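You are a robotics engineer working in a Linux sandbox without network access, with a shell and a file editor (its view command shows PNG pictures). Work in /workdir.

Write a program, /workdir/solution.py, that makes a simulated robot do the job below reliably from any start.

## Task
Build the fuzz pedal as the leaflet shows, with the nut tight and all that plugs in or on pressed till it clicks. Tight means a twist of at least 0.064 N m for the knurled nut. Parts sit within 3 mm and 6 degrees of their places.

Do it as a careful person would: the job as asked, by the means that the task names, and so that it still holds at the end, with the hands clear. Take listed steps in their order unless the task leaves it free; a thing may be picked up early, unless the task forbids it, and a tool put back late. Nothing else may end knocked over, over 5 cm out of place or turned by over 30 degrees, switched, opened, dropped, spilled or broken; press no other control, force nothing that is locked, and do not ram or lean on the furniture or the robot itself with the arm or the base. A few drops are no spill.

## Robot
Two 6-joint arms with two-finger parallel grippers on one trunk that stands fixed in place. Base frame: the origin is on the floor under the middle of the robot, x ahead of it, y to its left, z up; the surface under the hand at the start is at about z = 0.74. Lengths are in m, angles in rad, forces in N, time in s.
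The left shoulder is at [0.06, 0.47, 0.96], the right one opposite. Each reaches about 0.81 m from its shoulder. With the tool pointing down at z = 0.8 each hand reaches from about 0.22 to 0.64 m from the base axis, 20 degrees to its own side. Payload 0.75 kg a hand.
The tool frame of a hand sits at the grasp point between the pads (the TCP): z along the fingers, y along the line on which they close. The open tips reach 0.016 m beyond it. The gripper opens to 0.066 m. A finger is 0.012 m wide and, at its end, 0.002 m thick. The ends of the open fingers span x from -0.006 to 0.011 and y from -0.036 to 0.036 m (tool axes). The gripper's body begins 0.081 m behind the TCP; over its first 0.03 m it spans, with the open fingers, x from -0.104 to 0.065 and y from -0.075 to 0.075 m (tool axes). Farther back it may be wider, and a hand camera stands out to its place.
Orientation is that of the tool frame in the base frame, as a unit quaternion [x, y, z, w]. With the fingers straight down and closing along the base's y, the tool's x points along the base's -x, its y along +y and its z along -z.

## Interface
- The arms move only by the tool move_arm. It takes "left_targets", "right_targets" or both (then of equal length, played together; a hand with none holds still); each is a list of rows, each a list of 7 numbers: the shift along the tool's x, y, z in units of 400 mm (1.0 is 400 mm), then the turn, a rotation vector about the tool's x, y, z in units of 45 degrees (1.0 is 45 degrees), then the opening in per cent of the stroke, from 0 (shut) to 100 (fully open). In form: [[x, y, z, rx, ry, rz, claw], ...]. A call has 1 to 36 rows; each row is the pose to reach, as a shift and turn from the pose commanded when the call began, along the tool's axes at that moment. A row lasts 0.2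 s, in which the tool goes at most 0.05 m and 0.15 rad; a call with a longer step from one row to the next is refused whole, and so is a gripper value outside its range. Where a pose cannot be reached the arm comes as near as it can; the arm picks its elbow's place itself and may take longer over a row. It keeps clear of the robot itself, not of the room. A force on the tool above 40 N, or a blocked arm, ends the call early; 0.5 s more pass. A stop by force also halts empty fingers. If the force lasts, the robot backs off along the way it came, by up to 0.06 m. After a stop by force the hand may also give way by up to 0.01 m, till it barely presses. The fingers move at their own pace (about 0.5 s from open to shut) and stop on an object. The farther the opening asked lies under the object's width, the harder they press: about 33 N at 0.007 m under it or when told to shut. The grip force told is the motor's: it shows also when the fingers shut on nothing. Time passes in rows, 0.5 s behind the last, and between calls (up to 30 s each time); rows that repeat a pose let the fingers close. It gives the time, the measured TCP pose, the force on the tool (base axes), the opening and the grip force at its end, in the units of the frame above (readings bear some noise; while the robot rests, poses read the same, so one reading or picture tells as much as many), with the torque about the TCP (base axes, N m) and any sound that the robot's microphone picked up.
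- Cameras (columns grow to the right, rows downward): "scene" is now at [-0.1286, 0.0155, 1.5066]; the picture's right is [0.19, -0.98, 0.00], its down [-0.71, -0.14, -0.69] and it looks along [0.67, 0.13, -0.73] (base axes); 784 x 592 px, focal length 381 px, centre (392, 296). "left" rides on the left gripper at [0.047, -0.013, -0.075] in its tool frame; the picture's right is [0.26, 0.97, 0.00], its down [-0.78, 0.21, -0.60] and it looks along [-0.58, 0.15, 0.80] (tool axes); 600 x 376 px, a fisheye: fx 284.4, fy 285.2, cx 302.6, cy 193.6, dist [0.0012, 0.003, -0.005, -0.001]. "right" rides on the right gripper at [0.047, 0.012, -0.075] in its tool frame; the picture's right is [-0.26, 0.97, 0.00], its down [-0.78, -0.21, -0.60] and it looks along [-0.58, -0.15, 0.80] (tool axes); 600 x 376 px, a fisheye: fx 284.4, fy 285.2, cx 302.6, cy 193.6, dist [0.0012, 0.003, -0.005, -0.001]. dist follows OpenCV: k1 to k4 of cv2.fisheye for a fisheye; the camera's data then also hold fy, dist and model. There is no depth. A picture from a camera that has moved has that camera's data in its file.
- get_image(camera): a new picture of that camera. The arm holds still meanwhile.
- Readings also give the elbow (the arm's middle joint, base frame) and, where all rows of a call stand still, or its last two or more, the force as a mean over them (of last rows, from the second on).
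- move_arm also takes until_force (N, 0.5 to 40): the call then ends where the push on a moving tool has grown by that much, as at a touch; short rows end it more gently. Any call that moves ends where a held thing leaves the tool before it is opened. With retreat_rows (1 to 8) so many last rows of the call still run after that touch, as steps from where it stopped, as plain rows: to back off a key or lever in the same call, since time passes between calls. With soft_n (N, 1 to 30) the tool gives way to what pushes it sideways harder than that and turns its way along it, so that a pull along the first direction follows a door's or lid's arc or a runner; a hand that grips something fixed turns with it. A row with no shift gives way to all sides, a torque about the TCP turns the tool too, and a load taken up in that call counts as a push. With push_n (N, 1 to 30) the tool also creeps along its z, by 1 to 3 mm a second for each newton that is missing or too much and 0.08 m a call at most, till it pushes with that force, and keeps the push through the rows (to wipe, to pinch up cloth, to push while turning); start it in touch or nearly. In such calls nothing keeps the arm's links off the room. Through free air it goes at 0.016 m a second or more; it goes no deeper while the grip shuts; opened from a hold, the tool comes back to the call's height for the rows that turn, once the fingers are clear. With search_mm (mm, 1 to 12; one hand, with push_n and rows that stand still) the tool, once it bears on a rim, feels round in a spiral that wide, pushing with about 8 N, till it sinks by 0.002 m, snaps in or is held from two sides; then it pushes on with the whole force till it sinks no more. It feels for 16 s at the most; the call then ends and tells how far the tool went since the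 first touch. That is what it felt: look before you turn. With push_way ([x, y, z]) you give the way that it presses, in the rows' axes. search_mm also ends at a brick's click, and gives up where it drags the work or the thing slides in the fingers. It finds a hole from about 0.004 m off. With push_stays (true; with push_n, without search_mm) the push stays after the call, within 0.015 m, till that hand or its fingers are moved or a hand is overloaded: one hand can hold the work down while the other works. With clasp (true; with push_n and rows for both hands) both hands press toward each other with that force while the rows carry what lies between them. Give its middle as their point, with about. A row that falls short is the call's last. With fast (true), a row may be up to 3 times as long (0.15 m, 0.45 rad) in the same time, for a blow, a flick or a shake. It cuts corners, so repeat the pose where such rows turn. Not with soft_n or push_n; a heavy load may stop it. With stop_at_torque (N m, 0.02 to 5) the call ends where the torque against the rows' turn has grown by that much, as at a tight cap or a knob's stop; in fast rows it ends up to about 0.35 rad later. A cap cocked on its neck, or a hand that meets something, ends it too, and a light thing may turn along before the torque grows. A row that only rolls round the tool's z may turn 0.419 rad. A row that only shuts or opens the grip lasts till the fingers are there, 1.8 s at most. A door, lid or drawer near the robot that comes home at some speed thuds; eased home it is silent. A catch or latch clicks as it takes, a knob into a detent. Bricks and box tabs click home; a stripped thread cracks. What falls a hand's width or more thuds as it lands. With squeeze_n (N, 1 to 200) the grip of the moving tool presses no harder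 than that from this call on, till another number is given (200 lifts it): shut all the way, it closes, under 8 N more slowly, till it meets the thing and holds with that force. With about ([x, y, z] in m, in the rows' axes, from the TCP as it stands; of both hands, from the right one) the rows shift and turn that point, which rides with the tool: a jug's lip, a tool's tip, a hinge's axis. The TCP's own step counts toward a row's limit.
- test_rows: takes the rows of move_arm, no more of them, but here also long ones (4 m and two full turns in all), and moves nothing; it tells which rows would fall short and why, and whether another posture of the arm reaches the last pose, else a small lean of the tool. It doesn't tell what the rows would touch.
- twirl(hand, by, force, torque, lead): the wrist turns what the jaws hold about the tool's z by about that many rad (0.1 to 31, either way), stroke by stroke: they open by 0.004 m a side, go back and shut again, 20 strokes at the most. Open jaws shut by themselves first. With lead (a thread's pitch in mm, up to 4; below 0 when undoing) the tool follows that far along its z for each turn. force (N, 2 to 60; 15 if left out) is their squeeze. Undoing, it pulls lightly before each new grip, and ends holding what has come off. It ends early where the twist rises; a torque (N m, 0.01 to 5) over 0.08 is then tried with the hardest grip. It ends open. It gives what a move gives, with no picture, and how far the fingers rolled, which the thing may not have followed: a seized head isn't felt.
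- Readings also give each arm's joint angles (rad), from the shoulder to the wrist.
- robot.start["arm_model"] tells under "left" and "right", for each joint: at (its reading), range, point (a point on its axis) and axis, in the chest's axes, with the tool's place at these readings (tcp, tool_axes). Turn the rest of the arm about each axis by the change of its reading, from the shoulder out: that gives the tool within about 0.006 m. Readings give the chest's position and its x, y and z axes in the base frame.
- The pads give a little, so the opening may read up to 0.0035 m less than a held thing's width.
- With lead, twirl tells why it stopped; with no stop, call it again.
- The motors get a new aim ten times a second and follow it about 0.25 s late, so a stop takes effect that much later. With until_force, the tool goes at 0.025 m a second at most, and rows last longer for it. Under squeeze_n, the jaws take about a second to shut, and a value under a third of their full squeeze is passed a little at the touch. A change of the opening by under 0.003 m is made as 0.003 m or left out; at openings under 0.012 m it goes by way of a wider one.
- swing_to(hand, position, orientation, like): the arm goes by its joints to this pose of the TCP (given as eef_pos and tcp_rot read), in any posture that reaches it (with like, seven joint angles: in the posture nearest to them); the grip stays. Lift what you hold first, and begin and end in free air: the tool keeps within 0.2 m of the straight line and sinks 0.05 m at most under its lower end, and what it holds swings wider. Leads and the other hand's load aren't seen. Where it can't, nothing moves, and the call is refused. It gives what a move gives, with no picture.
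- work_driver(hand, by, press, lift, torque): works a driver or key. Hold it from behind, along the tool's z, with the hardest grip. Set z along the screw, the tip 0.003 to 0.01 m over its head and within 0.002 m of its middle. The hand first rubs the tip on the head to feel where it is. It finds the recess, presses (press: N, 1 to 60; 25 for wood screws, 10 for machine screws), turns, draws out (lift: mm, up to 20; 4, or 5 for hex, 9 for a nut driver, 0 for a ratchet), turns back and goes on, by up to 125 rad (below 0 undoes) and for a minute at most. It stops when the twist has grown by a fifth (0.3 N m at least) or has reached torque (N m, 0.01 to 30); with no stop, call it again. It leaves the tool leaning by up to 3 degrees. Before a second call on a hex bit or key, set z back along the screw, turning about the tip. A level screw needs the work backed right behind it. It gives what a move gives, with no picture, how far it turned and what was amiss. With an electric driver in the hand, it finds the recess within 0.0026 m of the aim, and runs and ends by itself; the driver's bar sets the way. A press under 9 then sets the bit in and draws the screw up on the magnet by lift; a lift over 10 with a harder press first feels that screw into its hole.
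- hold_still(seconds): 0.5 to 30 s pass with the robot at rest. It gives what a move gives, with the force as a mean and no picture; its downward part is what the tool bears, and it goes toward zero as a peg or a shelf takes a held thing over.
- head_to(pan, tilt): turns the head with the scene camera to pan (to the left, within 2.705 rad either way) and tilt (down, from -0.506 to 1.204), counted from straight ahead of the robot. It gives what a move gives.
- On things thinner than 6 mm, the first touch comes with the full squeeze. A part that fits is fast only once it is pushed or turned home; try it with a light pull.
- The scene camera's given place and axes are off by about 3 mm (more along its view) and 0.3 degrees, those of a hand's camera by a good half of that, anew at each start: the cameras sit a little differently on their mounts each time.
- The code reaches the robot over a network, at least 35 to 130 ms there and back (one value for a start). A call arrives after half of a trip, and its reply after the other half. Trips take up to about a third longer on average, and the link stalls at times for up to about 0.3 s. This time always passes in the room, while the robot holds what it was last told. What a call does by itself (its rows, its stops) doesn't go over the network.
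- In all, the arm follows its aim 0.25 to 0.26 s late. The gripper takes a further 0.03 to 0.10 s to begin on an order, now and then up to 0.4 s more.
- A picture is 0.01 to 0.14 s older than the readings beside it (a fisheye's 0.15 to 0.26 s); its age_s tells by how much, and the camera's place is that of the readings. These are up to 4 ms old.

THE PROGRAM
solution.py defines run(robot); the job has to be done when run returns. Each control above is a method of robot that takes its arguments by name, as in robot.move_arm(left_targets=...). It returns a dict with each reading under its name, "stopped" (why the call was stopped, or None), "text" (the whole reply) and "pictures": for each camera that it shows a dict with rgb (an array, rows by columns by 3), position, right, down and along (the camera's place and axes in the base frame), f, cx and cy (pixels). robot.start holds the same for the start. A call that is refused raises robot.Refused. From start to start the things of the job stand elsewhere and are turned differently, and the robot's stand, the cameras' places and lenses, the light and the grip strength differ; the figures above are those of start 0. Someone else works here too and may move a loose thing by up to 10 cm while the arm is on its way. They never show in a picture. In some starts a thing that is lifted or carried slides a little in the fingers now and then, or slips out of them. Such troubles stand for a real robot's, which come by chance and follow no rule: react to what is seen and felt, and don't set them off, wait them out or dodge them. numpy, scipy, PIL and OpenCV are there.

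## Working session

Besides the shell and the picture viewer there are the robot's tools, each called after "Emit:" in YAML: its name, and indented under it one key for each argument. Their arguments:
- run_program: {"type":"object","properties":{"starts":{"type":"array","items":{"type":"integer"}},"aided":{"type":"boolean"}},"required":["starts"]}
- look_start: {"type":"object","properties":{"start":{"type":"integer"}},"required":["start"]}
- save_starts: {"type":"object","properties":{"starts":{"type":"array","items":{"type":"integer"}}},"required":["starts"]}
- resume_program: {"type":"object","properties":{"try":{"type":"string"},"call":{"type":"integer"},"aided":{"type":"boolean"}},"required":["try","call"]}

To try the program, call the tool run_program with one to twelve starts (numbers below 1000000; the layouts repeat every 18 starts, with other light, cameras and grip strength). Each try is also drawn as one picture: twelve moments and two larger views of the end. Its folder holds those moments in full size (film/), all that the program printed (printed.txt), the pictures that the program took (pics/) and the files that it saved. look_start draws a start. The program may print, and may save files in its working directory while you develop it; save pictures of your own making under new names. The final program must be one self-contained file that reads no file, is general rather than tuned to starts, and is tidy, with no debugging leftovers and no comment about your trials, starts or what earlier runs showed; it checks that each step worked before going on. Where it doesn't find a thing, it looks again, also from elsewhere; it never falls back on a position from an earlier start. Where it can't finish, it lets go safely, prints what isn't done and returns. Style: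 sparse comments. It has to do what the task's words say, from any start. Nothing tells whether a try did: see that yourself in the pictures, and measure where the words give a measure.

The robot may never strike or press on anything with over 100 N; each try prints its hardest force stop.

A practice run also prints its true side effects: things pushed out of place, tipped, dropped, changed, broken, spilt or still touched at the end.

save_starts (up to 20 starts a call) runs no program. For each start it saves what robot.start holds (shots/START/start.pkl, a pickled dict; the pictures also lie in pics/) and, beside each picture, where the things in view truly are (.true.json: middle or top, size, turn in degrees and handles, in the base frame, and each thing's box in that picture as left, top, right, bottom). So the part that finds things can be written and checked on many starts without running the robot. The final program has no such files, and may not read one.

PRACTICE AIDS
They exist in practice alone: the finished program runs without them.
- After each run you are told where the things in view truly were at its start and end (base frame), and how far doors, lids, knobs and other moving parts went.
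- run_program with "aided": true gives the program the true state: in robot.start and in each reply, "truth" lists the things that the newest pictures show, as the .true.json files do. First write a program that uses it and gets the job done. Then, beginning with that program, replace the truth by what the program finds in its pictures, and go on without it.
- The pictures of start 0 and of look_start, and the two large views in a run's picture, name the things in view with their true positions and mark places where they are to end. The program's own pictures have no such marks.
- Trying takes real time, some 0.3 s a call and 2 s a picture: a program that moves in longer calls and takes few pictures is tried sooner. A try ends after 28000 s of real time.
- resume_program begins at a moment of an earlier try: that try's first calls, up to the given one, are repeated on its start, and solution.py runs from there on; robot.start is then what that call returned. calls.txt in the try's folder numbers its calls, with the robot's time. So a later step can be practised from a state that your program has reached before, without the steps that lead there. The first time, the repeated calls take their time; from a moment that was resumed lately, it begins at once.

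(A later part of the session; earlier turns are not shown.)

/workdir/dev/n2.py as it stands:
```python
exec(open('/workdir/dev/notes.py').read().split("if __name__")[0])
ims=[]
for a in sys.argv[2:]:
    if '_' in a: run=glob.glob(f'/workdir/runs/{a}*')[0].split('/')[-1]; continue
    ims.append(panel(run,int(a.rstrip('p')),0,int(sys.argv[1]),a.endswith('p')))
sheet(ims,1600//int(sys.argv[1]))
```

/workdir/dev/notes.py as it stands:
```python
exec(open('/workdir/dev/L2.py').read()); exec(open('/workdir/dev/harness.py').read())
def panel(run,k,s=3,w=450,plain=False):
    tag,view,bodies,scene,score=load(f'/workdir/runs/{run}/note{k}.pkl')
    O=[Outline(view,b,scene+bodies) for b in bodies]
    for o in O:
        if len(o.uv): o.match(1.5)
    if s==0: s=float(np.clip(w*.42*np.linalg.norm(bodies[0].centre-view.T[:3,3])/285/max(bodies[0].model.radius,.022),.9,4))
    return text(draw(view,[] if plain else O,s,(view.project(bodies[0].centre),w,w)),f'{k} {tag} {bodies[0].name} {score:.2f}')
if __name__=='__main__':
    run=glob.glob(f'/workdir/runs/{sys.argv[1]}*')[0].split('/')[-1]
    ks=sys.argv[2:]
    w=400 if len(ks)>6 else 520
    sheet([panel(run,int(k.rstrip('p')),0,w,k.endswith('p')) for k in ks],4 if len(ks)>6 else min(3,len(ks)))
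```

Emit:
run_program:
  starts: [60,61,62,63,64,65,66,67,68,69,70,71]
  aided: true

```text
start 60: the program ran to its end; ended at 2123 s after 1289 calls; force stops 0; side effects: none; picture: runs/058_start60/film.png
truly, at the start (base frame, m): pedal base middle [0.636, -0.188, 0.75], turned -180.0 degrees; pedal cover middle [0.579, -0.025, 0.755], turned -84.0 degrees; switch washer middle [0.554, -0.27, 0.754], turned -65.0 degrees; circuit board middle [0.529, 0.101, 0.756], turned -93.0 degrees; pedal battery middle [0.439, -0.08, 0.748], turned -71.0 degrees; transistor middle [0.44, 0.075, 0.745], turned -123.0 degrees; transistor middle [0.384, 0.252, 0.745], turned 56.0 degrees; white jack socket middle [0.437, 0.025, 0.747], turned 33.0 degrees; black jack socket middle [0.35, 0.031, 0.747], turned 53.0 degrees; red potentiometer middle [0.64, 0.053, 0.748], turned -13.0 degrees; yellow potentiometer middle [0.315, 0.199, 0.748], turned 81.0 degrees; blue potentiometer middle [0.35, 0.137, 0.748], turned 101.0 degrees; foot switch middle [0.575, 0.234, 0.748], turned -30.0 degrees; knurled nut middle [0.59, -0.328, 0.744], turned -137.0 degrees; red knob middle [0.373, -0.267, 0.748], turned -121.0 degrees; yellow knob middle [0.391, -0.214, 0.748], turned -141.0 degrees
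truly, at the end (base frame, m): pedal base middle [0.366, 0.104, 0.75], turned -152.0 degrees; pedal cover middle [0.366, 0.104, 0.76], turned -152.0 degrees; switch washer middle [0.356, 0.123, 0.776], turned -63.0 degrees; yellow potentiometer middle [0.379, 0.05, 0.773], turned -62.0 degrees; knurled nut middle [0.356, 0.123, 0.782], turned 131.0 degrees; red knob middle [0.403, 0.062, 0.785], turned -150.0 degrees; yellow knob middle [0.379, 0.05, 0.785], turned -152.0 degrees; blue knob middle [0.38, 0.077, 0.785], turned -153.0 degrees; switch topper middle [0.356, 0.123, 0.797], turned -169.0 degrees; thumb nut middle [0.474, 0.602, 0.906], turned -90.0 degrees; black block middle [0.459, -0.463, 0.795], turned -90.0 degrees; red block middle [0.387, -0.535, 0.783], turned -86.0 degrees; guard cage middle [0.474, 0.67, 0.857], turned -90.0 degrees; yellow block middle [0.387, -0.463, 0.758], turned -89.0 degrees; teal block middle [0.459, -0.535, 0.77], turned -94.0 degrees; valve shield middle [0.474, 0.67, 0.838], turned -90.0 degrees
fitted 17 unlatched 0 pops 6 tight True real 1891

start 61: the program ran to its end; ended at 1057 s after 203 calls; force stops 0; side effects: none; picture: runs/058_start61/film.png
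truly, at the start (base frame, m): pedal base middle [0.527, -0.155, 0.75], turned 91.0 degrees; pedal cover middle [0.357, -0.318, 0.755], turned -174.0 degrees; switch washer middle [0.602, -0.27, 0.754], turned -125.0 degrees; circuit board middle [0.478, -0.051, 0.756], turned -60.0 degrees; pedal battery middle [0.557, 0.059, 0.748], turned -82.0 degrees; transistor middle [0.616, -0.014, 0.745], turned 66.0 degrees; transistor middle [0.305, 0.074, 0.745], turned 136.0 degrees; white jack socket middle [0.381, -0.15, 0.747], turned -171.0 degrees; black jack socket middle [0.379, 0.108, 0.747], turned 40.0 degrees; red potentiometer middle [0.582, -0.072, 0.748], turned 47.0 degrees; yellow potentiometer middle [0.376, -0.023, 0.748], turned -106.0 degrees; blue potentiometer middle [0.686, 0.151, 0.748], turned -22.0 degrees; foot switch middle [0.535, 0.134, 0.748], turned -146.0 degrees; knurled nut middle [0.463, -0.336, 0.744], turned -46.0 degrees; red knob middle [0.427, -0.285, 0.748], turned 125.0 degrees; yellow knob middle [0.434, -0.382, 0.748], turned -13.0 degrees
truly, at the end (base frame, m): pedal base middle [0.47, -0.057, 0.767], turned 19.0 degrees; pedal cover middle [0.357, -0.318, 0.755], turned -174.0 degrees; circuit board middle [0.478, -0.051, 0.756], turned -60.0 degrees; pedal battery middle [0.557, 0.059, 0.748], turned -82.0 degrees; transistor middle [0.305, 0.074, 0.745], turned 136.0 degrees; white jack socket middle [0.381, -0.15, 0.747], turned -171.0 degrees; black jack socket middle [0.379, 0.108, 0.747], turned 40.0 degrees; red potentiometer middle [0.582, -0.072, 0.748], turned 47.0 degrees; yellow potentiometer middle [0.376, -0.023, 0.748], turned -106.0 degrees; blue potentiometer middle [0.686, 0.151, 0.748], turned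 -22.0 degrees; foot switch middle [0.535, 0.134, 0.748], turned -146.0 degrees; knurled nut middle [0.463, -0.336, 0.744], turned -46.0 degrees; red knob middle [0.427, -0.285, 0.748], turned 125.0 degrees; yellow knob middle [0.434, -0.382, 0.748], turned -13.0 degrees; blue knob middle [0.667, -0.306, 0.748], turned 104.0 degrees; switch topper middle [0.513, -0.267, 0.746], turned 3.0 degrees
Not done the base cannot be found
fitted 0 unlatched 0 pops 0 tight False real 1837

start 62: the program ran to its end; ended at 1797 s after 1134 calls; force stops 0; side effects: none; picture: runs/058_start62/film.png
truly, at the start (base frame, m): pedal base middle [0.429, -0.166, 0.75], turned 93.0 degrees; pedal cover middle [0.458, -0.442, 0.755], turned 81.0 degrees; switch washer middle [0.525, -0.248, 0.754], turned -68.0 degrees; circuit board middle [0.391, -0.085, 0.756], turned -92.0 degrees; pedal battery middle [0.294, 0.145, 0.748], turned 37.0 degrees; transistor middle [0.487, 0.118, 0.745], turned -162.0 degrees; transistor middle [0.373, 0.033, 0.745], turned 119.0 degrees; white jack socket middle [0.421, 0.156, 0.747], turned 137.0 degrees; black jack socket middle [0.253, 0.056, 0.747], turned -95.0 degrees; red potentiometer middle [0.376, 0.123, 0.748], turned 81.0 degrees; yellow potentiometer middle [0.479, -0.009, 0.748], turned 22.0 degrees; blue potentiometer middle [0.544, -0.132, 0.748], turned -128.0 degrees; foot switch middle [0.431, 0.045, 0.748], turned 96.0 degrees; knurled nut middle [0.369, -0.36, 0.744], turned 112.0 degrees; red knob middle [0.392, -0.312, 0.748], turned 56.0 degrees; yellow knob middle [0.606, -0.41, 0.748], turned 111.0 degrees
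truly, at the end (base frame, m): pedal base middle [0.305, 0.034, 0.75], turned -3.0 degrees; pedal cover middle [0.305, 0.034, 0.76], turned -3.0 degrees; switch washer middle [0.303, 0.012, 0.776], turned 59.0 degrees; red potentiometer middle [0.294, 0.088, 0.773], turned -93.0 degrees; yellow potentiometer middle [0.321, 0.087, 0.773], turned -93.0 degrees; blue potentiometer middle [0.306, 0.064, 0.773], turned -92.0 degrees; foot switch middle [0.304, 0.012, 0.778], turned -4.0 degrees; knurled nut middle [0.304, 0.012, 0.782], turned 76.0 degrees; red knob middle [0.392, -0.312, 0.748], turned 56.0 degrees; yellow knob middle [0.606, -0.41, 0.748], turned 111.0 degrees; blue knob middle [0.471, -0.334, 0.748], turned -43.0 degrees; switch topper middle [0.459, -0.231, 0.746], turned -116.0 degrees; thumb nut middle [0.374, 0.502, 0.906], turned -90.0 degrees; guard cage middle [0.374, 0.57, 0.857], turned -90.0 degrees; thumb nut middle [0.374, 0.638, 0.906], turned -90.0 degrees; valve shield middle [0.374, 0.57, 0.838], turned -90.0 degrees
Not done tightening the nut keeps failing
fitted 13 unlatched 1 pops 2 tight False real 1718

start 63: the program ran to its end; ended at 2505 s after 1093 calls; force stops 0; side effects: none; picture: runs/058_start63/film.png
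truly, at the start (base frame, m): pedal base middle [0.439, -0.051, 0.75], turned -20.0 degrees; pedal cover middle [0.312, -0.186, 0.755], turned 13.0 degrees; switch washer middle [0.531, -0.216, 0.754], turned -108.0 degrees; circuit board middle [0.473, 0.121, 0.756], turned -108.0 degrees; pedal battery middle [0.513, 0.208, 0.748], turned -96.0 degrees; transistor middle [0.325, 0.168, 0.745], turned -15.0 degrees; transistor middle [0.323, 0.057, 0.745], turned -142.0 degrees; white jack socket middle [0.297, 0.269, 0.747], turned 59.0 degrees; black jack socket middle [0.478, 0.282, 0.747], turned 77.0 degrees; red potentiometer middle [0.58, -0.113, 0.748], turned 82.0 degrees; yellow potentiometer middle [0.391, 0.202, 0.748], turned 154.0 degrees; blue potentiometer middle [0.443, 0.357, 0.748], turned -85.0 degrees; foot switch middle [0.567, 0.066, 0.748], turned -128.0 degrees; knurled nut middle [0.522, -0.05, 0.744], turned 97.0 degrees; red knob middle [0.399, -0.173, 0.748], turned 110.0 degrees; yellow knob middle [0.394, -0.243, 0.748], turned -1.0 degrees
truly, at the end (base frame, m): pedal base middle [0.372, -0.043, 0.75], turned 91.0 degrees; pedal cover middle [0.406, -0.143, 0.77], turned -115.0 degrees; switch washer middle [0.531, -0.216, 0.754], turned -108.0 degrees; circuit board middle [0.357, -0.044, 0.757], turned 92.0 degrees; pedal battery middle [0.427, -0.042, 0.757], turned 92.0 degrees; transistor middle [0.394, -0.024, 0.763], turned 2.0 degrees; transistor middle [0.395, -0.061, 0.763], turned 4.0 degrees; white jack socket middle [0.367, -0.059, 0.764], turned 90.0 degrees; black jack socket middle [0.366, -0.027, 0.764], turned 91.0 degrees; red potentiometer middle [0.319, -0.058, 0.773], turned -178.0 degrees; yellow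 potentiometer middle [0.318, -0.031, 0.773], turned 91.0 degrees; blue potentiometer middle [0.342, -0.044, 0.773], turned 92.0 degrees; foot switch middle [0.394, -0.043, 0.777], turned 91.0 degrees; knurled nut middle [0.522, -0.05, 0.744], turned 97.0 degrees; red knob middle [0.342, -0.194, 0.748], turned 99.0 degrees; yellow knob middle [0.394, -0.243, 0.748], turned -1.0 degrees
Not done fitting the cover keeps failing
fitted 10 unlatched 0 pops 0 tight False real 2414

start 64: the program ran to its end; ended at 2272 s after 1232 calls; force stops 0; side effects: none; picture: runs/058_start64/film.png
truly, at the start (base frame, m): pedal base middle [0.392, -0.04, 0.75], turned -90.0 degrees; pedal cover middle [0.351, -0.206, 0.755], turned -176.0 degrees; switch washer middle [0.434, -0.156, 0.754], turned -111.0 degrees; circuit board middle [0.423, 0.036, 0.756], turned -86.0 degrees; pedal battery middle [0.427, 0.113, 0.748], turned 63.0 degrees; transistor middle [0.405, 0.175, 0.745], turned 64.0 degrees; transistor middle [0.306, 0.049, 0.745], turned -13.0 degrees; white jack socket middle [0.561, -0.074, 0.747], turned 174.0 degrees; black jack socket middle [0.531, 0.113, 0.747], turned 71.0 degrees; red potentiometer middle [0.27, 0.141, 0.748], turned 105.0 degrees; yellow potentiometer middle [0.504, -0.102, 0.748], turned -27.0 degrees; blue potentiometer middle [0.36, 0.183, 0.748], turned 95.0 degrees; foot switch middle [0.556, 0.259, 0.748], turned -46.0 degrees; knurled nut middle [0.58, -0.234, 0.744], turned 133.0 degrees; red knob middle [0.277, -0.063, 0.748], turned -2.0 degrees; yellow knob middle [0.507, -0.17, 0.748], turned -77.0 degrees
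truly, at the end (base frame, m): pedal base middle [0.372, -0.043, 0.75], turned -108.0 degrees; pedal cover middle [0.372, -0.043, 0.76], turned -108.0 degrees; switch washer middle [0.351, -0.037, 0.776], turned 2.0 degrees; black jack socket middle [0.373, -0.06, 0.764], turned -107.0 degrees; red potentiometer middle [0.428, -0.047, 0.773], turned -18.0 degrees; knurled nut middle [0.351, -0.037, 0.782], turned 123.0 degrees; red knob middle [0.428, -0.047, 0.785], turned -108.0 degrees; yellow knob middle [0.42, -0.072, 0.785], turned -108.0 degrees; blue knob middle [0.401, -0.052, 0.785], turned -109.0 degrees; switch topper middle [0.351, -0.037, 0.797], turned -165.0 degrees; thumb nut middle [0.374, 0.602, 0.906], turned -90.0 degrees; black block middle [0.359, -0.463, 0.795], turned -90.0 degrees; guard cage middle [0.374, 0.67, 0.857], turned -90.0 degrees; red block middle [0.431, -0.463, 0.783], turned -92.0 degrees; red block middle [0.287, -0.535, 0.783], turned -86.0 degrees; new valve middle [0.467, 0.475, 0.786], turned -90.0 degrees
fitted 17 unlatched 0 pops 5 tight True real 2379

start 65: the program ran to its end; ended at 1660 s after 1045 calls; force stops 0; side effects: none; picture: runs/058_start65/film.png
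truly, at the start (base frame, m): pedal base middle [0.444, 0.069, 0.75], turned 65.0 degrees; pedal cover middle [0.49, -0.043, 0.755], turned -92.0 degrees; switch washer middle [0.654, -0.075, 0.754], turned -96.0 degrees; circuit board middle [0.49, 0.185, 0.756], turned -94.0 degrees; pedal battery middle [0.359, -0.046, 0.748], turned -26.0 degrees; transistor middle [0.354, 0.279, 0.745], turned -67.0 degrees; transistor middle [0.536, 0.271, 0.745], turned -79.0 degrees; white jack socket middle [0.588, 0.247, 0.747], turned -34.0 degrees; black jack socket middle [0.648, 0.264, 0.747], turned -84.0 degrees; red potentiometer middle [0.603, 0.141, 0.748], turned 67.0 degrees; yellow potentiometer middle [0.569, 0.335, 0.748], turned 158.0 degrees; blue potentiometer middle [0.372, 0.232, 0.748], turned -127.0 degrees; foot switch middle [0.318, 0.184, 0.748], turned -169.0 degrees; knurled nut middle [0.645, 0.051, 0.744], turned -124.0 degrees; red knob middle [0.622, -0.236, 0.748], turned -59.0 degrees; yellow knob middle [0.596, -0.004, 0.748], turned -65.0 degrees
truly, at the end (base frame, m): pedal base middle [0.424, 0.075, 0.75], turned 73.0 degrees; pedal cover middle [0.424, 0.075, 0.76], turned 73.0 degrees; switch washer middle [0.445, 0.068, 0.776], turned -106.0 degrees; white jack socket middle [0.414, 0.061, 0.764], turned 73.0 degrees; red potentiometer middle [0.369, 0.078, 0.773], turned -107.0 degrees; knurled nut middle [0.445, 0.069, 0.782], turned -151.0 degrees; red knob middle [0.369, 0.078, 0.785], turned 72.0 degrees; yellow knob middle [0.376, 0.103, 0.785], turned 72.0 degrees; blue knob middle [0.395, 0.084, 0.785], turned 74.0 degrees; switch topper middle [0.445, 0.069, 0.797], turned 149.0 degrees; red block middle [0.387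, -0.435, 0.783], turned -86.0 degrees; thumb nut middle [0.474, 0.702, 0.906], turned -90.0 degrees; black block middle [0.459, -0.363, 0.795], turned -90.0 degrees; teal block middle [0.459, -0.435, 0.77], turned -94.0 degrees; yellow block middle [0.387, -0.363, 0.758], turned -89.0 degrees; scrap tray middle [0.427, 0.542, 0.755], turned -90.0 degrees
fitted 17 unlatched 0 pops 2 tight True real 1403

start 66: the program ran to its end; ended at 1957 s after 719 calls; force stops 0; side effects: fz cover on the floor; picture: runs/058_start66/film.png
truly, at the start (base frame, m): pedal base middle [0.467, -0.162, 0.75], turned -88.0 degrees; pedal cover middle [0.492, -0.248, 0.755], turned -90.0 degrees; switch washer middle [0.46, -0.354, 0.754], turned -71.0 degrees; circuit board middle [0.477, -0.064, 0.756], turned -113.0 degrees; pedal battery middle [0.628, -0.105, 0.748], turned 50.0 degrees; transistor middle [0.398, 0.172, 0.745], turned 148.0 degrees; transistor middle [0.333, 0.132, 0.745], turned 168.0 degrees; white jack socket middle [0.574, -0.121, 0.747], turned 56.0 degrees; black jack socket middle [0.471, 0.159, 0.747], turned -50.0 degrees; red potentiometer middle [0.65, 0.124, 0.748], turned 19.0 degrees; yellow potentiometer middle [0.565, 0.083, 0.748], turned -156.0 degrees; blue potentiometer middle [0.477, 0.069, 0.748], turned -13.0 degrees; foot switch middle [0.34, 0.071, 0.748], turned -170.0 degrees; knurled nut middle [0.56, -0.422, 0.744], turned 158.0 degrees; red knob middle [0.326, -0.272, 0.748], turned 89.0 degrees; yellow knob middle [0.542, -0.306, 0.748], turned 157.0 degrees
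truly, at the end (base frame, m): pedal base middle [0.356, -0.078, 0.75], turned 179.0 degrees; switch washer middle [0.46, -0.354, 0.754], turned -71.0 degrees; circuit board middle [0.356, -0.094, 0.757], turned 179.0 degrees; pedal battery middle [0.357, -0.024, 0.757], turned 180.0 degrees; transistor middle [0.375, -0.057, 0.763], turned -91.0 degrees; transistor middle [0.338, -0.056, 0.763], turned 87.0 degrees; white jack socket middle [0.372, -0.084, 0.764], turned 180.0 degrees; black jack socket middle [0.34, -0.084, 0.764], turned 179.0 degrees; red potentiometer middle [0.368, -0.132, 0.773], turned 179.0 degrees; yellow potentiometer middle [0.341, -0.132, 0.773], turned -91.0 degrees; blue potentiometer middle [0.355, -0.108, 0.773], turned 89.0 degrees; foot switch middle [0.356, -0.056, 0.777], turned 179.0 degrees; knurled nut middle [0.56, -0.422, 0.744], turned 158.0 degrees; red knob middle [0.326, -0.272, 0.748], turned 89.0 degrees; yellow knob middle [0.542, -0.306, 0.748], turned 157.0 degrees; blue knob middle [0.625, -0.222, 0.748], turned -28.0 degrees
Not done the cover cannot be found
fitted 10 unlatched 0 pops 1 tight False real 2222

start 67: the program ran to its end; ended at 1717 s after 1047 calls; force stops 0; side effects: none; picture: runs/058_start67/film.png
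truly, at the start (base frame, m): pedal base middle [0.398, -0.12, 0.75], turned -90.0 degrees; pedal cover middle [0.42, -0.22, 0.755], turned -95.0 degrees; switch washer middle [0.471, -0.315, 0.754], turned -87.0 degrees; circuit board middle [0.42, -0.043, 0.756], turned -88.0 degrees; pedal battery middle [0.396, 0.1, 0.748], turned -49.0 degrees; transistor middle [0.237, 0.093, 0.745], turned 95.0 degrees; transistor middle [0.212, -0.039, 0.745], turned 36.0 degrees; white jack socket middle [0.425, 0.016, 0.747], turned 12.0 degrees; black jack socket middle [0.522, -0.018, 0.747], turned 18.0 degrees; red potentiometer middle [0.327, 0.025, 0.748], turned 157.0 degrees; yellow potentiometer middle [0.329, 0.11, 0.748], turned -12.0 degrees; blue potentiometer middle [0.246, 0.129, 0.748], turned -165.0 degrees; foot switch middle [0.516, -0.134, 0.748], turned -76.0 degrees; knurled nut middle [0.393, -0.287, 0.744], turned -19.0 degrees; red knob middle [0.431, -0.403, 0.748], turned 140.0 degrees; yellow knob middle [0.529, -0.265, 0.748], turned -113.0 degrees
truly, at the end (base frame, m): pedal base middle [0.395, -0.123, 0.75], turned -90.0 degrees; pedal cover middle [0.395, -0.123, 0.76], turned -90.0 degrees; switch washer middle [0.373, -0.123, 0.776], turned 106.0 degrees; circuit board middle [0.41, -0.123, 0.757], turned -90.0 degrees; pedal battery middle [0.34, -0.123, 0.757], turned -90.0 degrees; transistor middle [0.373, -0.105, 0.763], turned -179.0 degrees; transistor middle [0.373, -0.142, 0.763], turned -92.0 degrees; white jack socket middle [0.401, -0.107, 0.764], turned -90.0 degrees; black jack socket middle [0.401, -0.139, 0.764], turned -89.0 degrees; red potentiometer middle [0.449, -0.11, 0.773], turned 0.0 degrees; yellow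 potentiometer middle [0.449, -0.137, 0.773], turned -90.0 degrees; blue potentiometer middle [0.425, -0.123, 0.773], turned 0.0 degrees; knurled nut middle [0.373, -0.123, 0.782], turned -134.0 degrees; red knob middle [0.449, -0.11, 0.785], turned -90.0 degrees; yellow knob middle [0.449, -0.137, 0.785], turned -90.0 degrees; blue knob middle [0.425, -0.123, 0.785], turned -90.0 degrees
fitted 17 unlatched 0 pops 3 tight True real 1457

start 68: the program ran to its end; ended at 2013 s after 1104 calls; force stops 0; side effects: none; picture: runs/058_start68/film.png
truly, at the start (base frame, m): pedal base middle [0.448, -0.029, 0.75], turned -95.0 degrees; pedal cover middle [0.45, -0.141, 0.755], turned -92.0 degrees; switch washer middle [0.509, -0.262, 0.754], turned -95.0 degrees; circuit board middle [0.476, 0.102, 0.756], turned -90.0 degrees; pedal battery middle [0.286, 0.044, 0.748], turned -92.0 degrees; transistor middle [0.531, 0.194, 0.745], turned 131.0 degrees; transistor middle [0.61, 0.267, 0.745], turned 57.0 degrees; white jack socket middle [0.515, 0.037, 0.747], turned -37.0 degrees; black jack socket middle [0.577, -0.106, 0.747], turned -117.0 degrees; red potentiometer middle [0.33, 0.216, 0.748], turned -110.0 degrees; yellow potentiometer middle [0.349, 0.061, 0.748], turned 174.0 degrees; blue potentiometer middle [0.38, 0.16, 0.748], turned -167.0 degrees; foot switch middle [0.337, -0.152, 0.748], turned -78.0 degrees; knurled nut middle [0.341, -0.257, 0.744], turned 126.0 degrees; red knob middle [0.453, -0.27, 0.748], turned -64.0 degrees; yellow knob middle [0.356, -0.205, 0.748], turned -82.0 degrees
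truly, at the end (base frame, m): pedal base middle [0.359, -0.044, 0.75], turned -91.0 degrees; pedal cover middle [0.359, -0.044, 0.76], turned -90.0 degrees; switch washer middle [0.337, -0.044, 0.776], turned -14.0 degrees; black jack socket middle [0.365, -0.06, 0.764], turned -90.0 degrees; red potentiometer middle [0.414, -0.031, 0.773], turned -91.0 degrees; yellow potentiometer middle [0.413, -0.058, 0.773], turned 179.0 degrees; blue potentiometer middle [0.389, -0.044, 0.773], turned 0.0 degrees; knurled nut middle [0.337, -0.044, 0.782], turned -19.0 degrees; red knob middle [0.414, -0.031, 0.785], turned -90.0 degrees; yellow knob middle [0.413, -0.058, 0.785], turned -90.0 degrees; blue knob middle [0.389, -0.044, 0.785], turned -90.0 degrees; switch topper middle [0.337, -0.044, 0.797], turned 42.0 degrees; thumb nut middle [0.424, 0.602, 0.906], turned -90.0 degrees; black block middle [0.409, -0.463, 0.795], turned -90.0 degrees; guard cage middle [0.424, 0.67, 0.857], turned -90.0 degrees; red block middle [0.337, -0.535, 0.783], turned -86.0 degrees
fitted 17 unlatched 0 pops 5 tight True real 1874

start 69: the program ran to its end; ended at 2034 s after 1162 calls; force stops 0; side effects: none; picture: runs/058_start69/film.png
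truly, at the start (base frame, m): pedal base middle [0.287, -0.105, 0.75], turned 5.0 degrees; pedal cover middle [0.47, -0.148, 0.755], turned -91.0 degrees; switch washer middle [0.523, -0.236, 0.754], turned -73.0 degrees; circuit board middle [0.489, 0.093, 0.756], turned -98.0 degrees; pedal battery middle [0.416, 0.231, 0.748], turned 29.0 degrees; transistor middle [0.333, 0.167, 0.745], turned -110.0 degrees; transistor middle [0.446, -0.058, 0.745], turned -61.0 degrees; white jack socket middle [0.262, 0.092, 0.747], turned -18.0 degrees; black jack socket middle [0.494, 0.171, 0.747], turned 3.0 degrees; red potentiometer middle [0.579, 0.142, 0.748], turned 71.0 degrees; yellow potentiometer middle [0.433, 0.013, 0.748], turned -177.0 degrees; blue potentiometer middle [0.348, 0.078, 0.748], turned -52.0 degrees; foot switch middle [0.511, 0.239, 0.748], turned 83.0 degrees; knurled nut middle [0.549, -0.309, 0.744], turned 135.0 degrees; red knob middle [0.38, -0.076, 0.748], turned -177.0 degrees; yellow knob middle [0.435, -0.306, 0.748], turned -178.0 degrees
truly, at the end (base frame, m): pedal base middle [0.313, -0.088, 0.75], turned -1.0 degrees; pedal cover middle [0.313, -0.088, 0.76], turned -1.0 degrees; switch washer middle [0.313, -0.109, 0.776], turned 18.0 degrees; red potentiometer middle [0.301, -0.034, 0.773], turned 179.0 degrees; knurled nut middle [0.313, -0.11, 0.782], turned 104.0 degrees; red knob middle [0.301, -0.034, 0.785], turned -2.0 degrees; yellow knob middle [0.328, -0.034, 0.785], turned -1.0 degrees; blue knob middle [0.314, -0.058, 0.785], turned -1.0 degrees; switch topper middle [0.313, -0.11, 0.797], turned 132.0 degrees; thumb nut middle [0.424, 0.602, 0.906], turned -90.0 degrees; black block middle [0.409, -0.463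, 0.795], turned -90.0 degrees; guard cage middle [0.424, 0.67, 0.857], turned -90.0 degrees; red block middle [0.337, -0.535, 0.783], turned -86.0 degrees; red block middle [0.481, -0.463, 0.783], turned -92.0 degrees; teal block middle [0.409, -0.535, 0.77], turned -94.0 degrees; yellow block middle [0.337, -0.463, 0.758], turned -89.0 degrees
fitted 17 unlatched 0 pops 4 tight True real 1730

start 70: the program ran to its end; ended at 1302 s after 695 calls; force stops 0; side effects: none; picture: runs/058_start70/film.png
truly, at the start (base frame, m): pedal base middle [0.442, -0.09, 0.75], turned -90.0 degrees; pedal cover middle [0.44, -0.18, 0.755], turned -81.0 degrees; switch washer middle [0.491, -0.258, 0.754], turned -85.0 degrees; circuit board middle [0.433, 0.014, 0.756], turned -110.0 degrees; pedal battery middle [0.279, -0.038, 0.748], turned 138.0 degrees; transistor middle [0.475, 0.175, 0.745], turned -37.0 degrees; transistor middle [0.534, 0.142, 0.745], turned 10.0 degrees; white jack socket middle [0.319, 0.076, 0.747], turned 12.0 degrees; black jack socket middle [0.371, 0.168, 0.747], turned 139.0 degrees; red potentiometer middle [0.562, -0.042, 0.748], turned 34.0 degrees; yellow potentiometer middle [0.426, 0.105, 0.748], turned 38.0 degrees; blue potentiometer middle [0.558, 0.034, 0.748], turned -69.0 degrees; foot switch middle [0.567, 0.222, 0.748], turned -1.0 degrees; knurled nut middle [0.371, -0.267, 0.744], turned -155.0 degrees; red knob middle [0.499, -0.323, 0.748], turned 142.0 degrees; yellow knob middle [0.549, -0.151, 0.748], turned -51.0 degrees
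truly, at the end (base frame, m): pedal base middle [0.356, -0.028, 0.75], turned -124.0 degrees; pedal cover middle [0.356, -0.028, 0.76], turned -124.0 degrees; black jack socket middle [0.352, -0.045, 0.764], turned -125.0 degrees; red potentiometer middle [0.408, -0.048, 0.773], turned 144.0 degrees; yellow potentiometer middle [0.393, -0.07, 0.773], turned -36.0 degrees; blue potentiometer middle [0.381, -0.045, 0.773], turned -125.0 degrees; foot switch middle [0.338, -0.015, 0.777], turned 56.0 degrees; knurled nut middle [0.371, -0.267, 0.744], turned -155.0 degrees; red knob middle [0.499, -0.323, 0.748], turned 142.0 degrees; yellow knob middle [0.549, -0.151, 0.748], turned -51.0 degrees; blue knob middle [0.324, -0.237, 0.748], turned -50.0 degrees; switch topper middle [0.273, -0.155, 0.746], turned -98.0 degrees; thumb nut middle [0.424, 0.552, 0.906], turned -90.0 degrees; guard cage middle [0.424, 0.62, 0.857], turned -90.0 degrees; black block middle [0.409, -0.513, 0.795], turned -90.0 degrees; valve shield middle [0.424, 0.62, 0.838], turned -90.0 degrees
Not done the washer cannot be found
fitted 11 unlatched 0 pops 0 tight False real 1295

start 71: the program ran to its end; ended at 1929 s after 880 calls; force stops 0; side effects: none; picture: runs/058_start71/film.png
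truly, at the start (base frame, m): pedal base middle [0.451, -0.074, 0.75], turned -87.0 degrees; pedal cover middle [0.457, -0.169, 0.755], turned -103.0 degrees; switch washer middle [0.479, -0.266, 0.754], turned -104.0 degrees; circuit board middle [0.404, 0.047, 0.756], turned -109.0 degrees; pedal battery middle [0.339, 0.191, 0.748], turned -31.0 degrees; transistor middle [0.256, 0.067, 0.745], turned 109.0 degrees; white jack socket middle [0.511, 0.061, 0.747], turned 24.0 degrees; black jack socket middle [0.451, 0.13, 0.747], turned 175.0 degrees; red potentiometer middle [0.503, 0.17, 0.748], turned 0.0 degrees; yellow potentiometer middle [0.271, 0.024, 0.748], turned 14.0 degrees; blue potentiometer middle [0.377, -0.261, 0.748], turned 55.0 degrees; foot switch middle [0.333, -0.035, 0.748], turned 96.0 degrees; knurled nut middle [0.451, -0.339, 0.744], turned 49.0 degrees; red knob middle [0.328, -0.334, 0.748], turned -97.0 degrees; yellow knob middle [0.561, -0.284, 0.748], turned 81.0 degrees; blue knob middle [0.262, -0.091, 0.748], turned 51.0 degrees
truly, at the end (base frame, m): pedal base middle [0.339, -0.08, 0.75], turned -30.0 degrees; pedal cover middle [0.339, -0.079, 0.76], turned -30.0 degrees; switch washer middle [0.43, -0.406, 0.75], turned 32.0 degrees; red potentiometer middle [0.354, -0.026, 0.773], turned 150.0 degrees; yellow potentiometer middle [0.378, -0.04, 0.773], turned 61.0 degrees; blue potentiometer middle [0.354, -0.054, 0.773], turned -120.0 degrees; foot switch middle [0.328, -0.099, 0.777], turned -30.0 degrees; knurled nut middle [0.451, -0.339, 0.744], turned 49.0 degrees; red knob middle [0.328, -0.334, 0.748], turned -97.0 degrees; yellow knob middle [0.547, -0.304, 0.748], turned 81.0 degrees; blue knob middle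 [0.262, -0.091, 0.748], turned 51.0 degrees; switch topper middle [0.627, -0.376, 0.746], turned 20.0 degrees; thumb nut middle [0.424, 0.552, 0.906], turned -90.0 degrees; guard cage middle [0.424, 0.62, 0.857], turned -90.0 degrees; thumb nut middle [0.424, 0.688, 0.906], turned -90.0 degrees; valve shield middle [0.424, 0.62, 0.838], turned -90.0 degrees
Not done the washer cannot be found
fitted 11 unlatched 0 pops 0 tight False real 1898
```

```bash
cd /workdir; python3 dev/sm.py 058 | cut -c1-900; grep -A70 "===== nut" runs/058_start62/log.txt | grep -v "stray\|ENTER\|straddle\|orient" | cut -c1-170 | head -60
```

```text
058_start60 pre:[blue pot is not where it was] ?Tp | battery:TpTEs | board:TEEfEEfS [board sits badly in fingers] p?TEEs | tr1:T [injected drop] ?TpTEs | tr2:TpTpTEs | bpot:TpTEs | ypot:TpTpTEs | rpot:TpTpTEs | switch:TpTpTEs | cover:TpT [injected drop] ?Tp?Tp?TpTp [cover is not where it was] ?TEEEEE | washer:TE | nut:T [injected drop] ?TpTEPsPsPsP!s! 5.99 0.11,0.16,0.16,0.15,0.16 | cap:TpT [injected drop] ?TEEPss | bknob:TEEs | yknob:TEEs | rknob:TpTEEPfss
058_start61 pre:T [injected drop] ? [Not done: the base cannot be found. Still to fit: battery, board, tran]
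058_start62 pre:T [injected drop] ?Tp | battery:?TEEfs | board:TE [board does not go home] p?TEs | tr1:TpTEsP!s! | tr2:TpTEs | bjack:TpTEs | bpot:TpTEs | ypot:TpTpTEs | rpot:TpTEs | switch:TpTEs | cover:T [injected drop] ?TE | washer:TE | nut:T [injected drop] ?TEP [Not done: tightening the nut keeps failing. Still to fit: cap, blue kn]
058_start63 pre:Tp | battery:TpTEs | board:T [board sits badly in fingers] p?T [injected drop] ?TEEfs | tr1:TpTEs | tr2:TpTEs | bjack:[black jack is not where it was] ?T [injected drop] ?TEs | bpot:TpTEs | ypot:TpTEs | rpot:T [injected drop] ?T [red pot is not in fingers] ?TpTpTEs | switch:TpTpTEs | cover:T [injected drop] ? [red knob needs another grasp] T*?Tp?Tp?TpTpTpTp?TpTpTpTpTpTpTp [Not done: fitting the cover keeps failing. Still to fit: cover, washer]
058_start64 pre:T [injected drop] ? | board:T [injected drop] ?TEs | tr1:TpTpT [injected drop] ?Tp?TpTEs | tr2:[transistor 2 is not where it was] ?TpTEs | bjack:TpT [injected drop] ?TEs | wjack:TpTEs | bpot:TpT [injected drop] ?TpTpTEs | ypot:TpTpTEs | rpot:TpTpTEs | switch:TpTpTEs | cover:T [injected drop] ?TEESEE | washer:T [injected drop] ?TE | nut:TEPsPsPsP!s! 5.99 0.2,0.19,0.23,0.23 | bknob:TEEPfss | rknob:T [injected drop] ?TEs
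058_start65 pre:T [injected drop] ? | board:T [injected drop] ?TEs | tr1:TpTEs | tr2:TpTEs | bjack:TpTEs | bpot:TpTEs | ypot:TpTpTEs | rpot:TpTpTEs | switch:TpTpTEs | cover:TpT [injected drop] ?Tp?TE | washer:TE | nut:TpTEPsP!s! 6.0 0.17,0.18,0.18,0.16 | cap:TpT [injected drop] ? [cap needs another grasp] TEs | bknob:T [injected drop] ?TEs | yknob:T [injected drop] ?TEEs | rknob:T [red knob cannot be brought to its pl] p?TEs
058_start66 pre:Tp | battery:T [injected drop] ?TEs | tr1:TpTpTEs | tr2:TpTpTEs | bjack:TpTEs | bpot:T [blue pot is not in fingers] ?TpTpTEsPs | ypot:TpTpTEs | rpot:T [injected drop] ?TpTEs | switch:TpTpTEs | cover:T<thud><thud> [injected drop] ? [Not done: the cover cannot be found. Still to fit: cover, washer, nut,]
058_start67 pre:? | battery:TpTEs | board:T [injected drop] ?TEs | tr1:TpTpTEs | tr2:TpTEs | bjack:TSEs | wjack:P!s! | bpot:Tp [blue pot needs another grasp] TpTEs | ypot:TpTEs | rpot:TpTEs | switch:TpTEs | cover:TE [injected drop] ?TpTpTp?TE | washer:T [injected drop] ?TE | nut:T [nut is not in fingers] ?TEPs! 6.0 0.14,0.13,0.16,0.18,0.22 | cap:T [injected drop] ?TEs | bknob:T [injected drop] ?TEEs | rknob:TEPss
058_start68 pre:T [stopped in row 3 (right hand): held ] ?T [injected drop] ?Tp | board:T [injected drop] ?T*p?Tp?Tp?TEEfs | tr1:TpTEs | tr2:T [injected drop] ?TpTEs | bpot:TpTEs | ypot:TpTpTEs | rpot:TpTEs | switch:TpTEs | cover:T [injected drop] ?T [stopped in row 8 (right hand): held ] ?TE | washer:TE | nut:TEPsPsPsPs! 5.99 0.19,0.17,0.31,0.31 | cap:T [injected drop] ?TpTp?TEEPss | bknob:TpTEEs | rknob:TEEfs
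058_start69 pre:?Tp | battery:TpTEs | board:T [board is not in fingers] ?TEEfs | tr1:TpTEs | tr2:T [injected drop] ?TpTpTEs | bjack:TpTEs | wjack:TpTEs | bpot:TpTEs | ypot:TpTEs | rpot:TpTpT [injected drop] ?TpTEs | switch:Tp [switch is not where it was] ?T [switch is not in fingers] ?TpTEs | cover:T [injected drop] ?TE | washer:TE | nut:TEPsPsP!s! 5.99 0.08,0.22,0.15,0.21,0.21 | cap:T [injected drop] ?TEPss | rknob:TpTp?TpTp?T [injected drop] ?Tp?TEEs
058_start70 pre:?T [injected drop] ? | board:TEEfs | tr1:T [injected drop] ?TE [transistor 1 does not go home] p?TEs | tr2:TpTpTEs | bjack:T [injected drop] ?TEs | bpot:TpTpTEs | ypot:TpTEs | rpot:T [injected drop] ?TEs | switch:TpTpTEs | cover:T [injected drop] ?TE | washer:T<thud> [injected drop] ? [Not done: the washer cannot be found. Still to fit: washer, nut, cap, ]
058_start71 pre:TpTp | battery:TpTEs | tr1:TpTpTEs | tr2:TpTE [transistor 2 does not go home]  [injected drop] ?TEs | wjack:T [injected drop] ?TE [white jack does not go home] p?Tp?TEs | bpot:TpTEs | ypot:Tp [yellow pot is not where it was] ?TEs | rpot:TpTEs | switch:TpT [injected drop] ?Tp?TEs | cover:T [injected drop] ?TpTp [cover is not where it was] ?Tp?TpTpTp?TE | washer:[washer is not where it was] ? [Not done: the washer cannot be found. Still to fit: washer, nut, cap, ]
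===== nut
  note 136 locate nut score 0.69 d [-0.5   0.02 -0.01] [0. 0. 0.]
take right nut miss [ 0.29 -0.16  1.15] tilt 0
gap 0.019 0.0206 24.7 miss [ 0.29 -0.16  1.15]
  note 137 inspect True nut score 0.56 d [-0.18 -0.14 -0.06] [-0.1   0.06 -0.04]
INJECT nut 12 15 height 71
Trouble with fitting the nut: injected drop
  note 138 search nut score 0.64 d [ 67.02 -35.94 -70.34] [0. 0. 0.]
     up [ 0. -0.  1.] False
  note 139 search nut score 0.54 d [ 65.76 -35.66 -70.2 ] [0. 0. 0.]
     up [ 0. -0.  1.] False
  note 140 search nut score 0.60 d [ 65.79 -35.63 -70.07] [0. 0. 0.]
     up [0.01 0.   1.  ] False
   neighbour base 0.6
  note 141 locate nut score 0.55 d [0.38 0.23 0.02] [0. 0. 0.]
take right nut miss [-1.89  1.8   1.08] tilt 7
gap 0.0194 0.0206 24.9 miss [-1.89  1.8   1.08]
  note 142 inspect True nut score 0.43 d [ 0.91 -0.04 -0.01] [ 0.01 -0.55  0.05]
      unmoved 0.39 0.38
  note 143 inspect True nut score 0.39 d [ 0.01 -0.02 -0.02] [-0.02 -0.16  0.02]
  note 144 sight base score 0.73 d [-1.56 -1.96 -2.12] [-0.54  0.86  0.2 ]
      load on pedal [-0.34 -3.72 24.12 -0.47 -0.65  0.14]
      unmoved 0.29 0.3
   slid? 0.29 0.33 [ 0.26 -0.07 -0.99  1.4  -1.87 -1.23]
  note 145 inspect True nut score 0.29 d [-0.03 -0.02 -0.03] [ 0.02 -0.05 -0.01]
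  note 146 sight base score 0.70 d [1.03 2.06 1.56] [ 0.39 -0.25 -0.04]
      load on pedal [-1.99 -1.08 16.53 -0.37  0.21  0.15]
ABOVE [ 0.53  0.12 12.87]
let go 0.0303 0.1
  note 147 sight base score 0.73 d [ 0.25 -0.14  0.07] [ 0.1  -0.55 -0.09]
  note 148 check nut score 0.54 d [0.4  0.48 1.01] [-0.56 -0.06 -0.12]
== checkpoint 628 nut on t=1088.0 real=962
  note 149 sight base score 0.64 d [0.77 1.75 0.08] [ 0.44  0.22 -0.04]
  note 150 check nut score 0.42 d [-0.13 -0.49  0.6 ] [-0.57  0.17  0.72]
NUT 0.0 0.6 gap 0.0201 [-0.44  0.14 -0.87]
   [640 move_arm] heard: pop
   twists [0.06 0.11 0.1  0.11] [-1.06  1.2  -2.43] 0.019
  note 151 sight base score 0.59 d [0.3  0.12 0.12] [ 0.03 -0.65 -0.12]
  note 152 check nut score 0.46 d [-0.02 -0.09  1.5 ] [ 0.36 -1.16  1.07]
NUT 0.75 1.5 gap 0.0197 [-0.19 -1.79  0.39]
   twists [0.14 0.15 0.05 0.1 ] [ 1.12 -1.51 -0.35] 0.0201
  note 153 sight base score 0.64 d [ 0.4   0.08 -0.28] [-0.11  0.25  0.04]
  note 154 check nut score 0.54 d [-0.23 -0.06  0.95] [1.33 0.02 0.64]
NUT 1.5 1.0 gap 0.019 [-0.16  0.37 -0.68]
   twists [0.11 0.13 0.1  0.1 ] [-2.18 -0.89 -1.3 ] 0.0194
  note 155 sight base score 0.57 d [-0.37  0.22  0.05] [-0.13  0.08 -0.23]
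  note 156 check nut score 0.51 d [-1.2  -0.86  0.07] [-0.03  0.57 -0.11]
NUT 2.25 0.1 gap 0.0201 [ 0.11 -0.14 -0.6 ]
   twists [0.12 0.08 0.06 0.11] [-2.13  0.6  -2.97] 0.019
  note 157 sight base score 0.59 d [ 0.4  -0.42  0.03] [ 0.32 -0.46 -0.06]
```

```bash
cd /workdir; export OMP_NUM_THREADS=1; grep -A200 "nut on t" runs/058_start62/log.txt | grep "NUT\|twists\|heard\|Trouble" | cut -c1-200 | tail -24; echo; grep -A50 "nut on t" runs/058_start69/log.txt | grep "NUT\|twists\|heard" | cut -c1-200 | head -12; python3 dev/n2.py 390 058_start62 137p 142p 148p 150p 156p 166p 174p 176p
```

```text
NUT 1.5 1.0 gap 0.019 [-0.16  0.37 -0.68]
   twists [0.11 0.13 0.1  0.1 ] [-2.18 -0.89 -1.3 ] 0.0194
NUT 2.25 0.1 gap 0.0201 [ 0.11 -0.14 -0.6 ]
   twists [0.12 0.08 0.06 0.11] [-2.13  0.6  -2.97] 0.019
NUT 3.0 0.8 gap 0.0201 [ 0.31  0.12 -0.03]
   twists [0.12 0.14 0.13 0.13] [-1.35 -0.16 -1.16] 0.0201
NUT 3.75 0.4 gap 0.0194 [-0.51 -0.26  0.69]
   twists [0.06 0.12 0.05 0.11] [-1.26 -0.88 -0.54] 0.0194
NUT 4.5 -0.5 gap 0.0201 [-0.66  0.86 -0.93]
   twists [0.13 0.11 0.09 0.05 0.08 0.05 0.07 0.08 0.03 0.05 0.03 0.09] [-2.27  0.7  -2.81] 0.019
NUT 5.25 -0.2 gap 0.0201 [ 0.8  -0.57 -0.6 ]
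   twists [0.08 0.1  0.1  0.08 0.09 0.13 0.06 0.11 0.08 0.12 0.12 0.11 0.1  0.14 0.1  0.11 0.09 0.07 0.07 0.09 0.14 0.11 0.12 0.14 0.06 0.09 0.08 0.04 0.05 0.09 0.06 0.1  0.09 0.09 0.09 0.12 0.08 0.1 
NUT 6.0 0.1 gap 0.0197 [ 1.68  0.72 -0.45]
   twists [0.13 0.09 0.11 0.15 0.1  0.14 0.15 0.14 0.08 0.08 0.07 0.12 0.12 0.1  0.09 0.1  0.11 0.13 0.09 0.11 0.08 0.1  0.09 0.13 0.12 0.14 0.1  0.07 0.1  0.1  0.08 0.11 0.09 0.14 0.06 0.11 0.11 0.06
NUT 6.75 -0.2 gap 0.0197 [ 0.23  0.7  -0.95]
   twists [0.11 0.09 0.07 0.07 0.13 0.14 0.08 0.09 0.09 0.08 0.09 0.1  0.07 0.09 0.15 0.08 0.06 0.06 0.08 0.1  0.1  0.12 0.07 0.06 0.06 0.1  0.04 0.11 0.06 0.1  0.06 0.09 0.1  0.08 0.09 0.02 0.09 0.07
NUT 7.5 0.4 gap 0.0201 [-0.06 -0.58 -0.16]
   twists [0.14 0.12 0.09 0.11 0.1  0.07 0.13 0.07 0.12 0.1  0.08 0.12 0.05 0.07 0.05 0.08 0.1  0.11 0.06 0.07 0.1  0.07 0.06 0.07 0.08 0.1  0.12 0.07 0.08 0.11 0.07 0.09 0.07 0.1  0.12 0.08 0.06 0.11
NUT 8.25 -0.4 gap 0.0201 [-0.99  1.67 -0.81]
   twists [0.13 0.11 0.11 0.1  0.12 0.14 0.12 0.15 0.06 0.15 0.13 0.1  0.11 0.08 0.08 0.11 0.08 0.1  0.07 0.07 0.06 0.1  0.12 0.01 0.08 0.06 0.07 0.08 0.09 0.09 0.08 0.12 0.1  0.13 0.08 0.07 0.05 0.11
NUT 9.0 -0.3 gap 0.0201 [-0.12 -1.97 -0.23]
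   twists [0.12 0.09 0.13 0.12 0.13 0.15 0.12 0.12 0.12 0.1  0.12 0.11 0.1  0.08 0.05 0.07 0.12 0.02 0.14 0.12 0.08 0.07 0.05 0.12 0.13 0.09 0.1  0.09 0.04 0.07 0.05 0.08 0.09 0.04 0.06 0.08 0.09 0.07
NUT 9.75 -0.1 gap 0.0201 [-0.83  0.25 -0.08]
   twists [0.13 0.14 0.11 0.12 0.07 0.13 0.1  0.09 0.14 0.13 0.09 0.11 0.09 0.12 0.12 0.08 0.11 0.07 0.1  0.1  0.08 0.07 0.12 0.09 0.14 0.12 0.11 0.09 0.1  0.07 0.08 0.11 0.16 0.07 0.11 0.11 0.09 0.12

NUT 0.0 4.9 gap 0.0198 [ 0.47 -0.09 -0.14]
   [712 move_arm] heard: pop
   twists [0.08 0.05 0.04 0.03] [ 0.29 -0.9  -2.18] 0.0191
   [717 move_arm] heard: snap
NUT 0.75 4.9 gap 0.0198 [-1.64 -0.82 -1.55]
   [730 move_arm] heard: pop
   twists [0.04 0.06 0.05 0.09] [ 1.15 -2.98 -2.76] 0.0198
   [735 move_arm] heard: snap
NUT 1.5 4.3 gap 0.0191 [0.01 0.45 0.01]
   [748 move_arm] heard: pop
   twists [0.05 0.05 0.04 0.08] [ 0.28 -0.28 -1.12] 0.0191
NUT 2.25 4.5 gap 0.0201 [-0.31  0.28 -0.  ]
```

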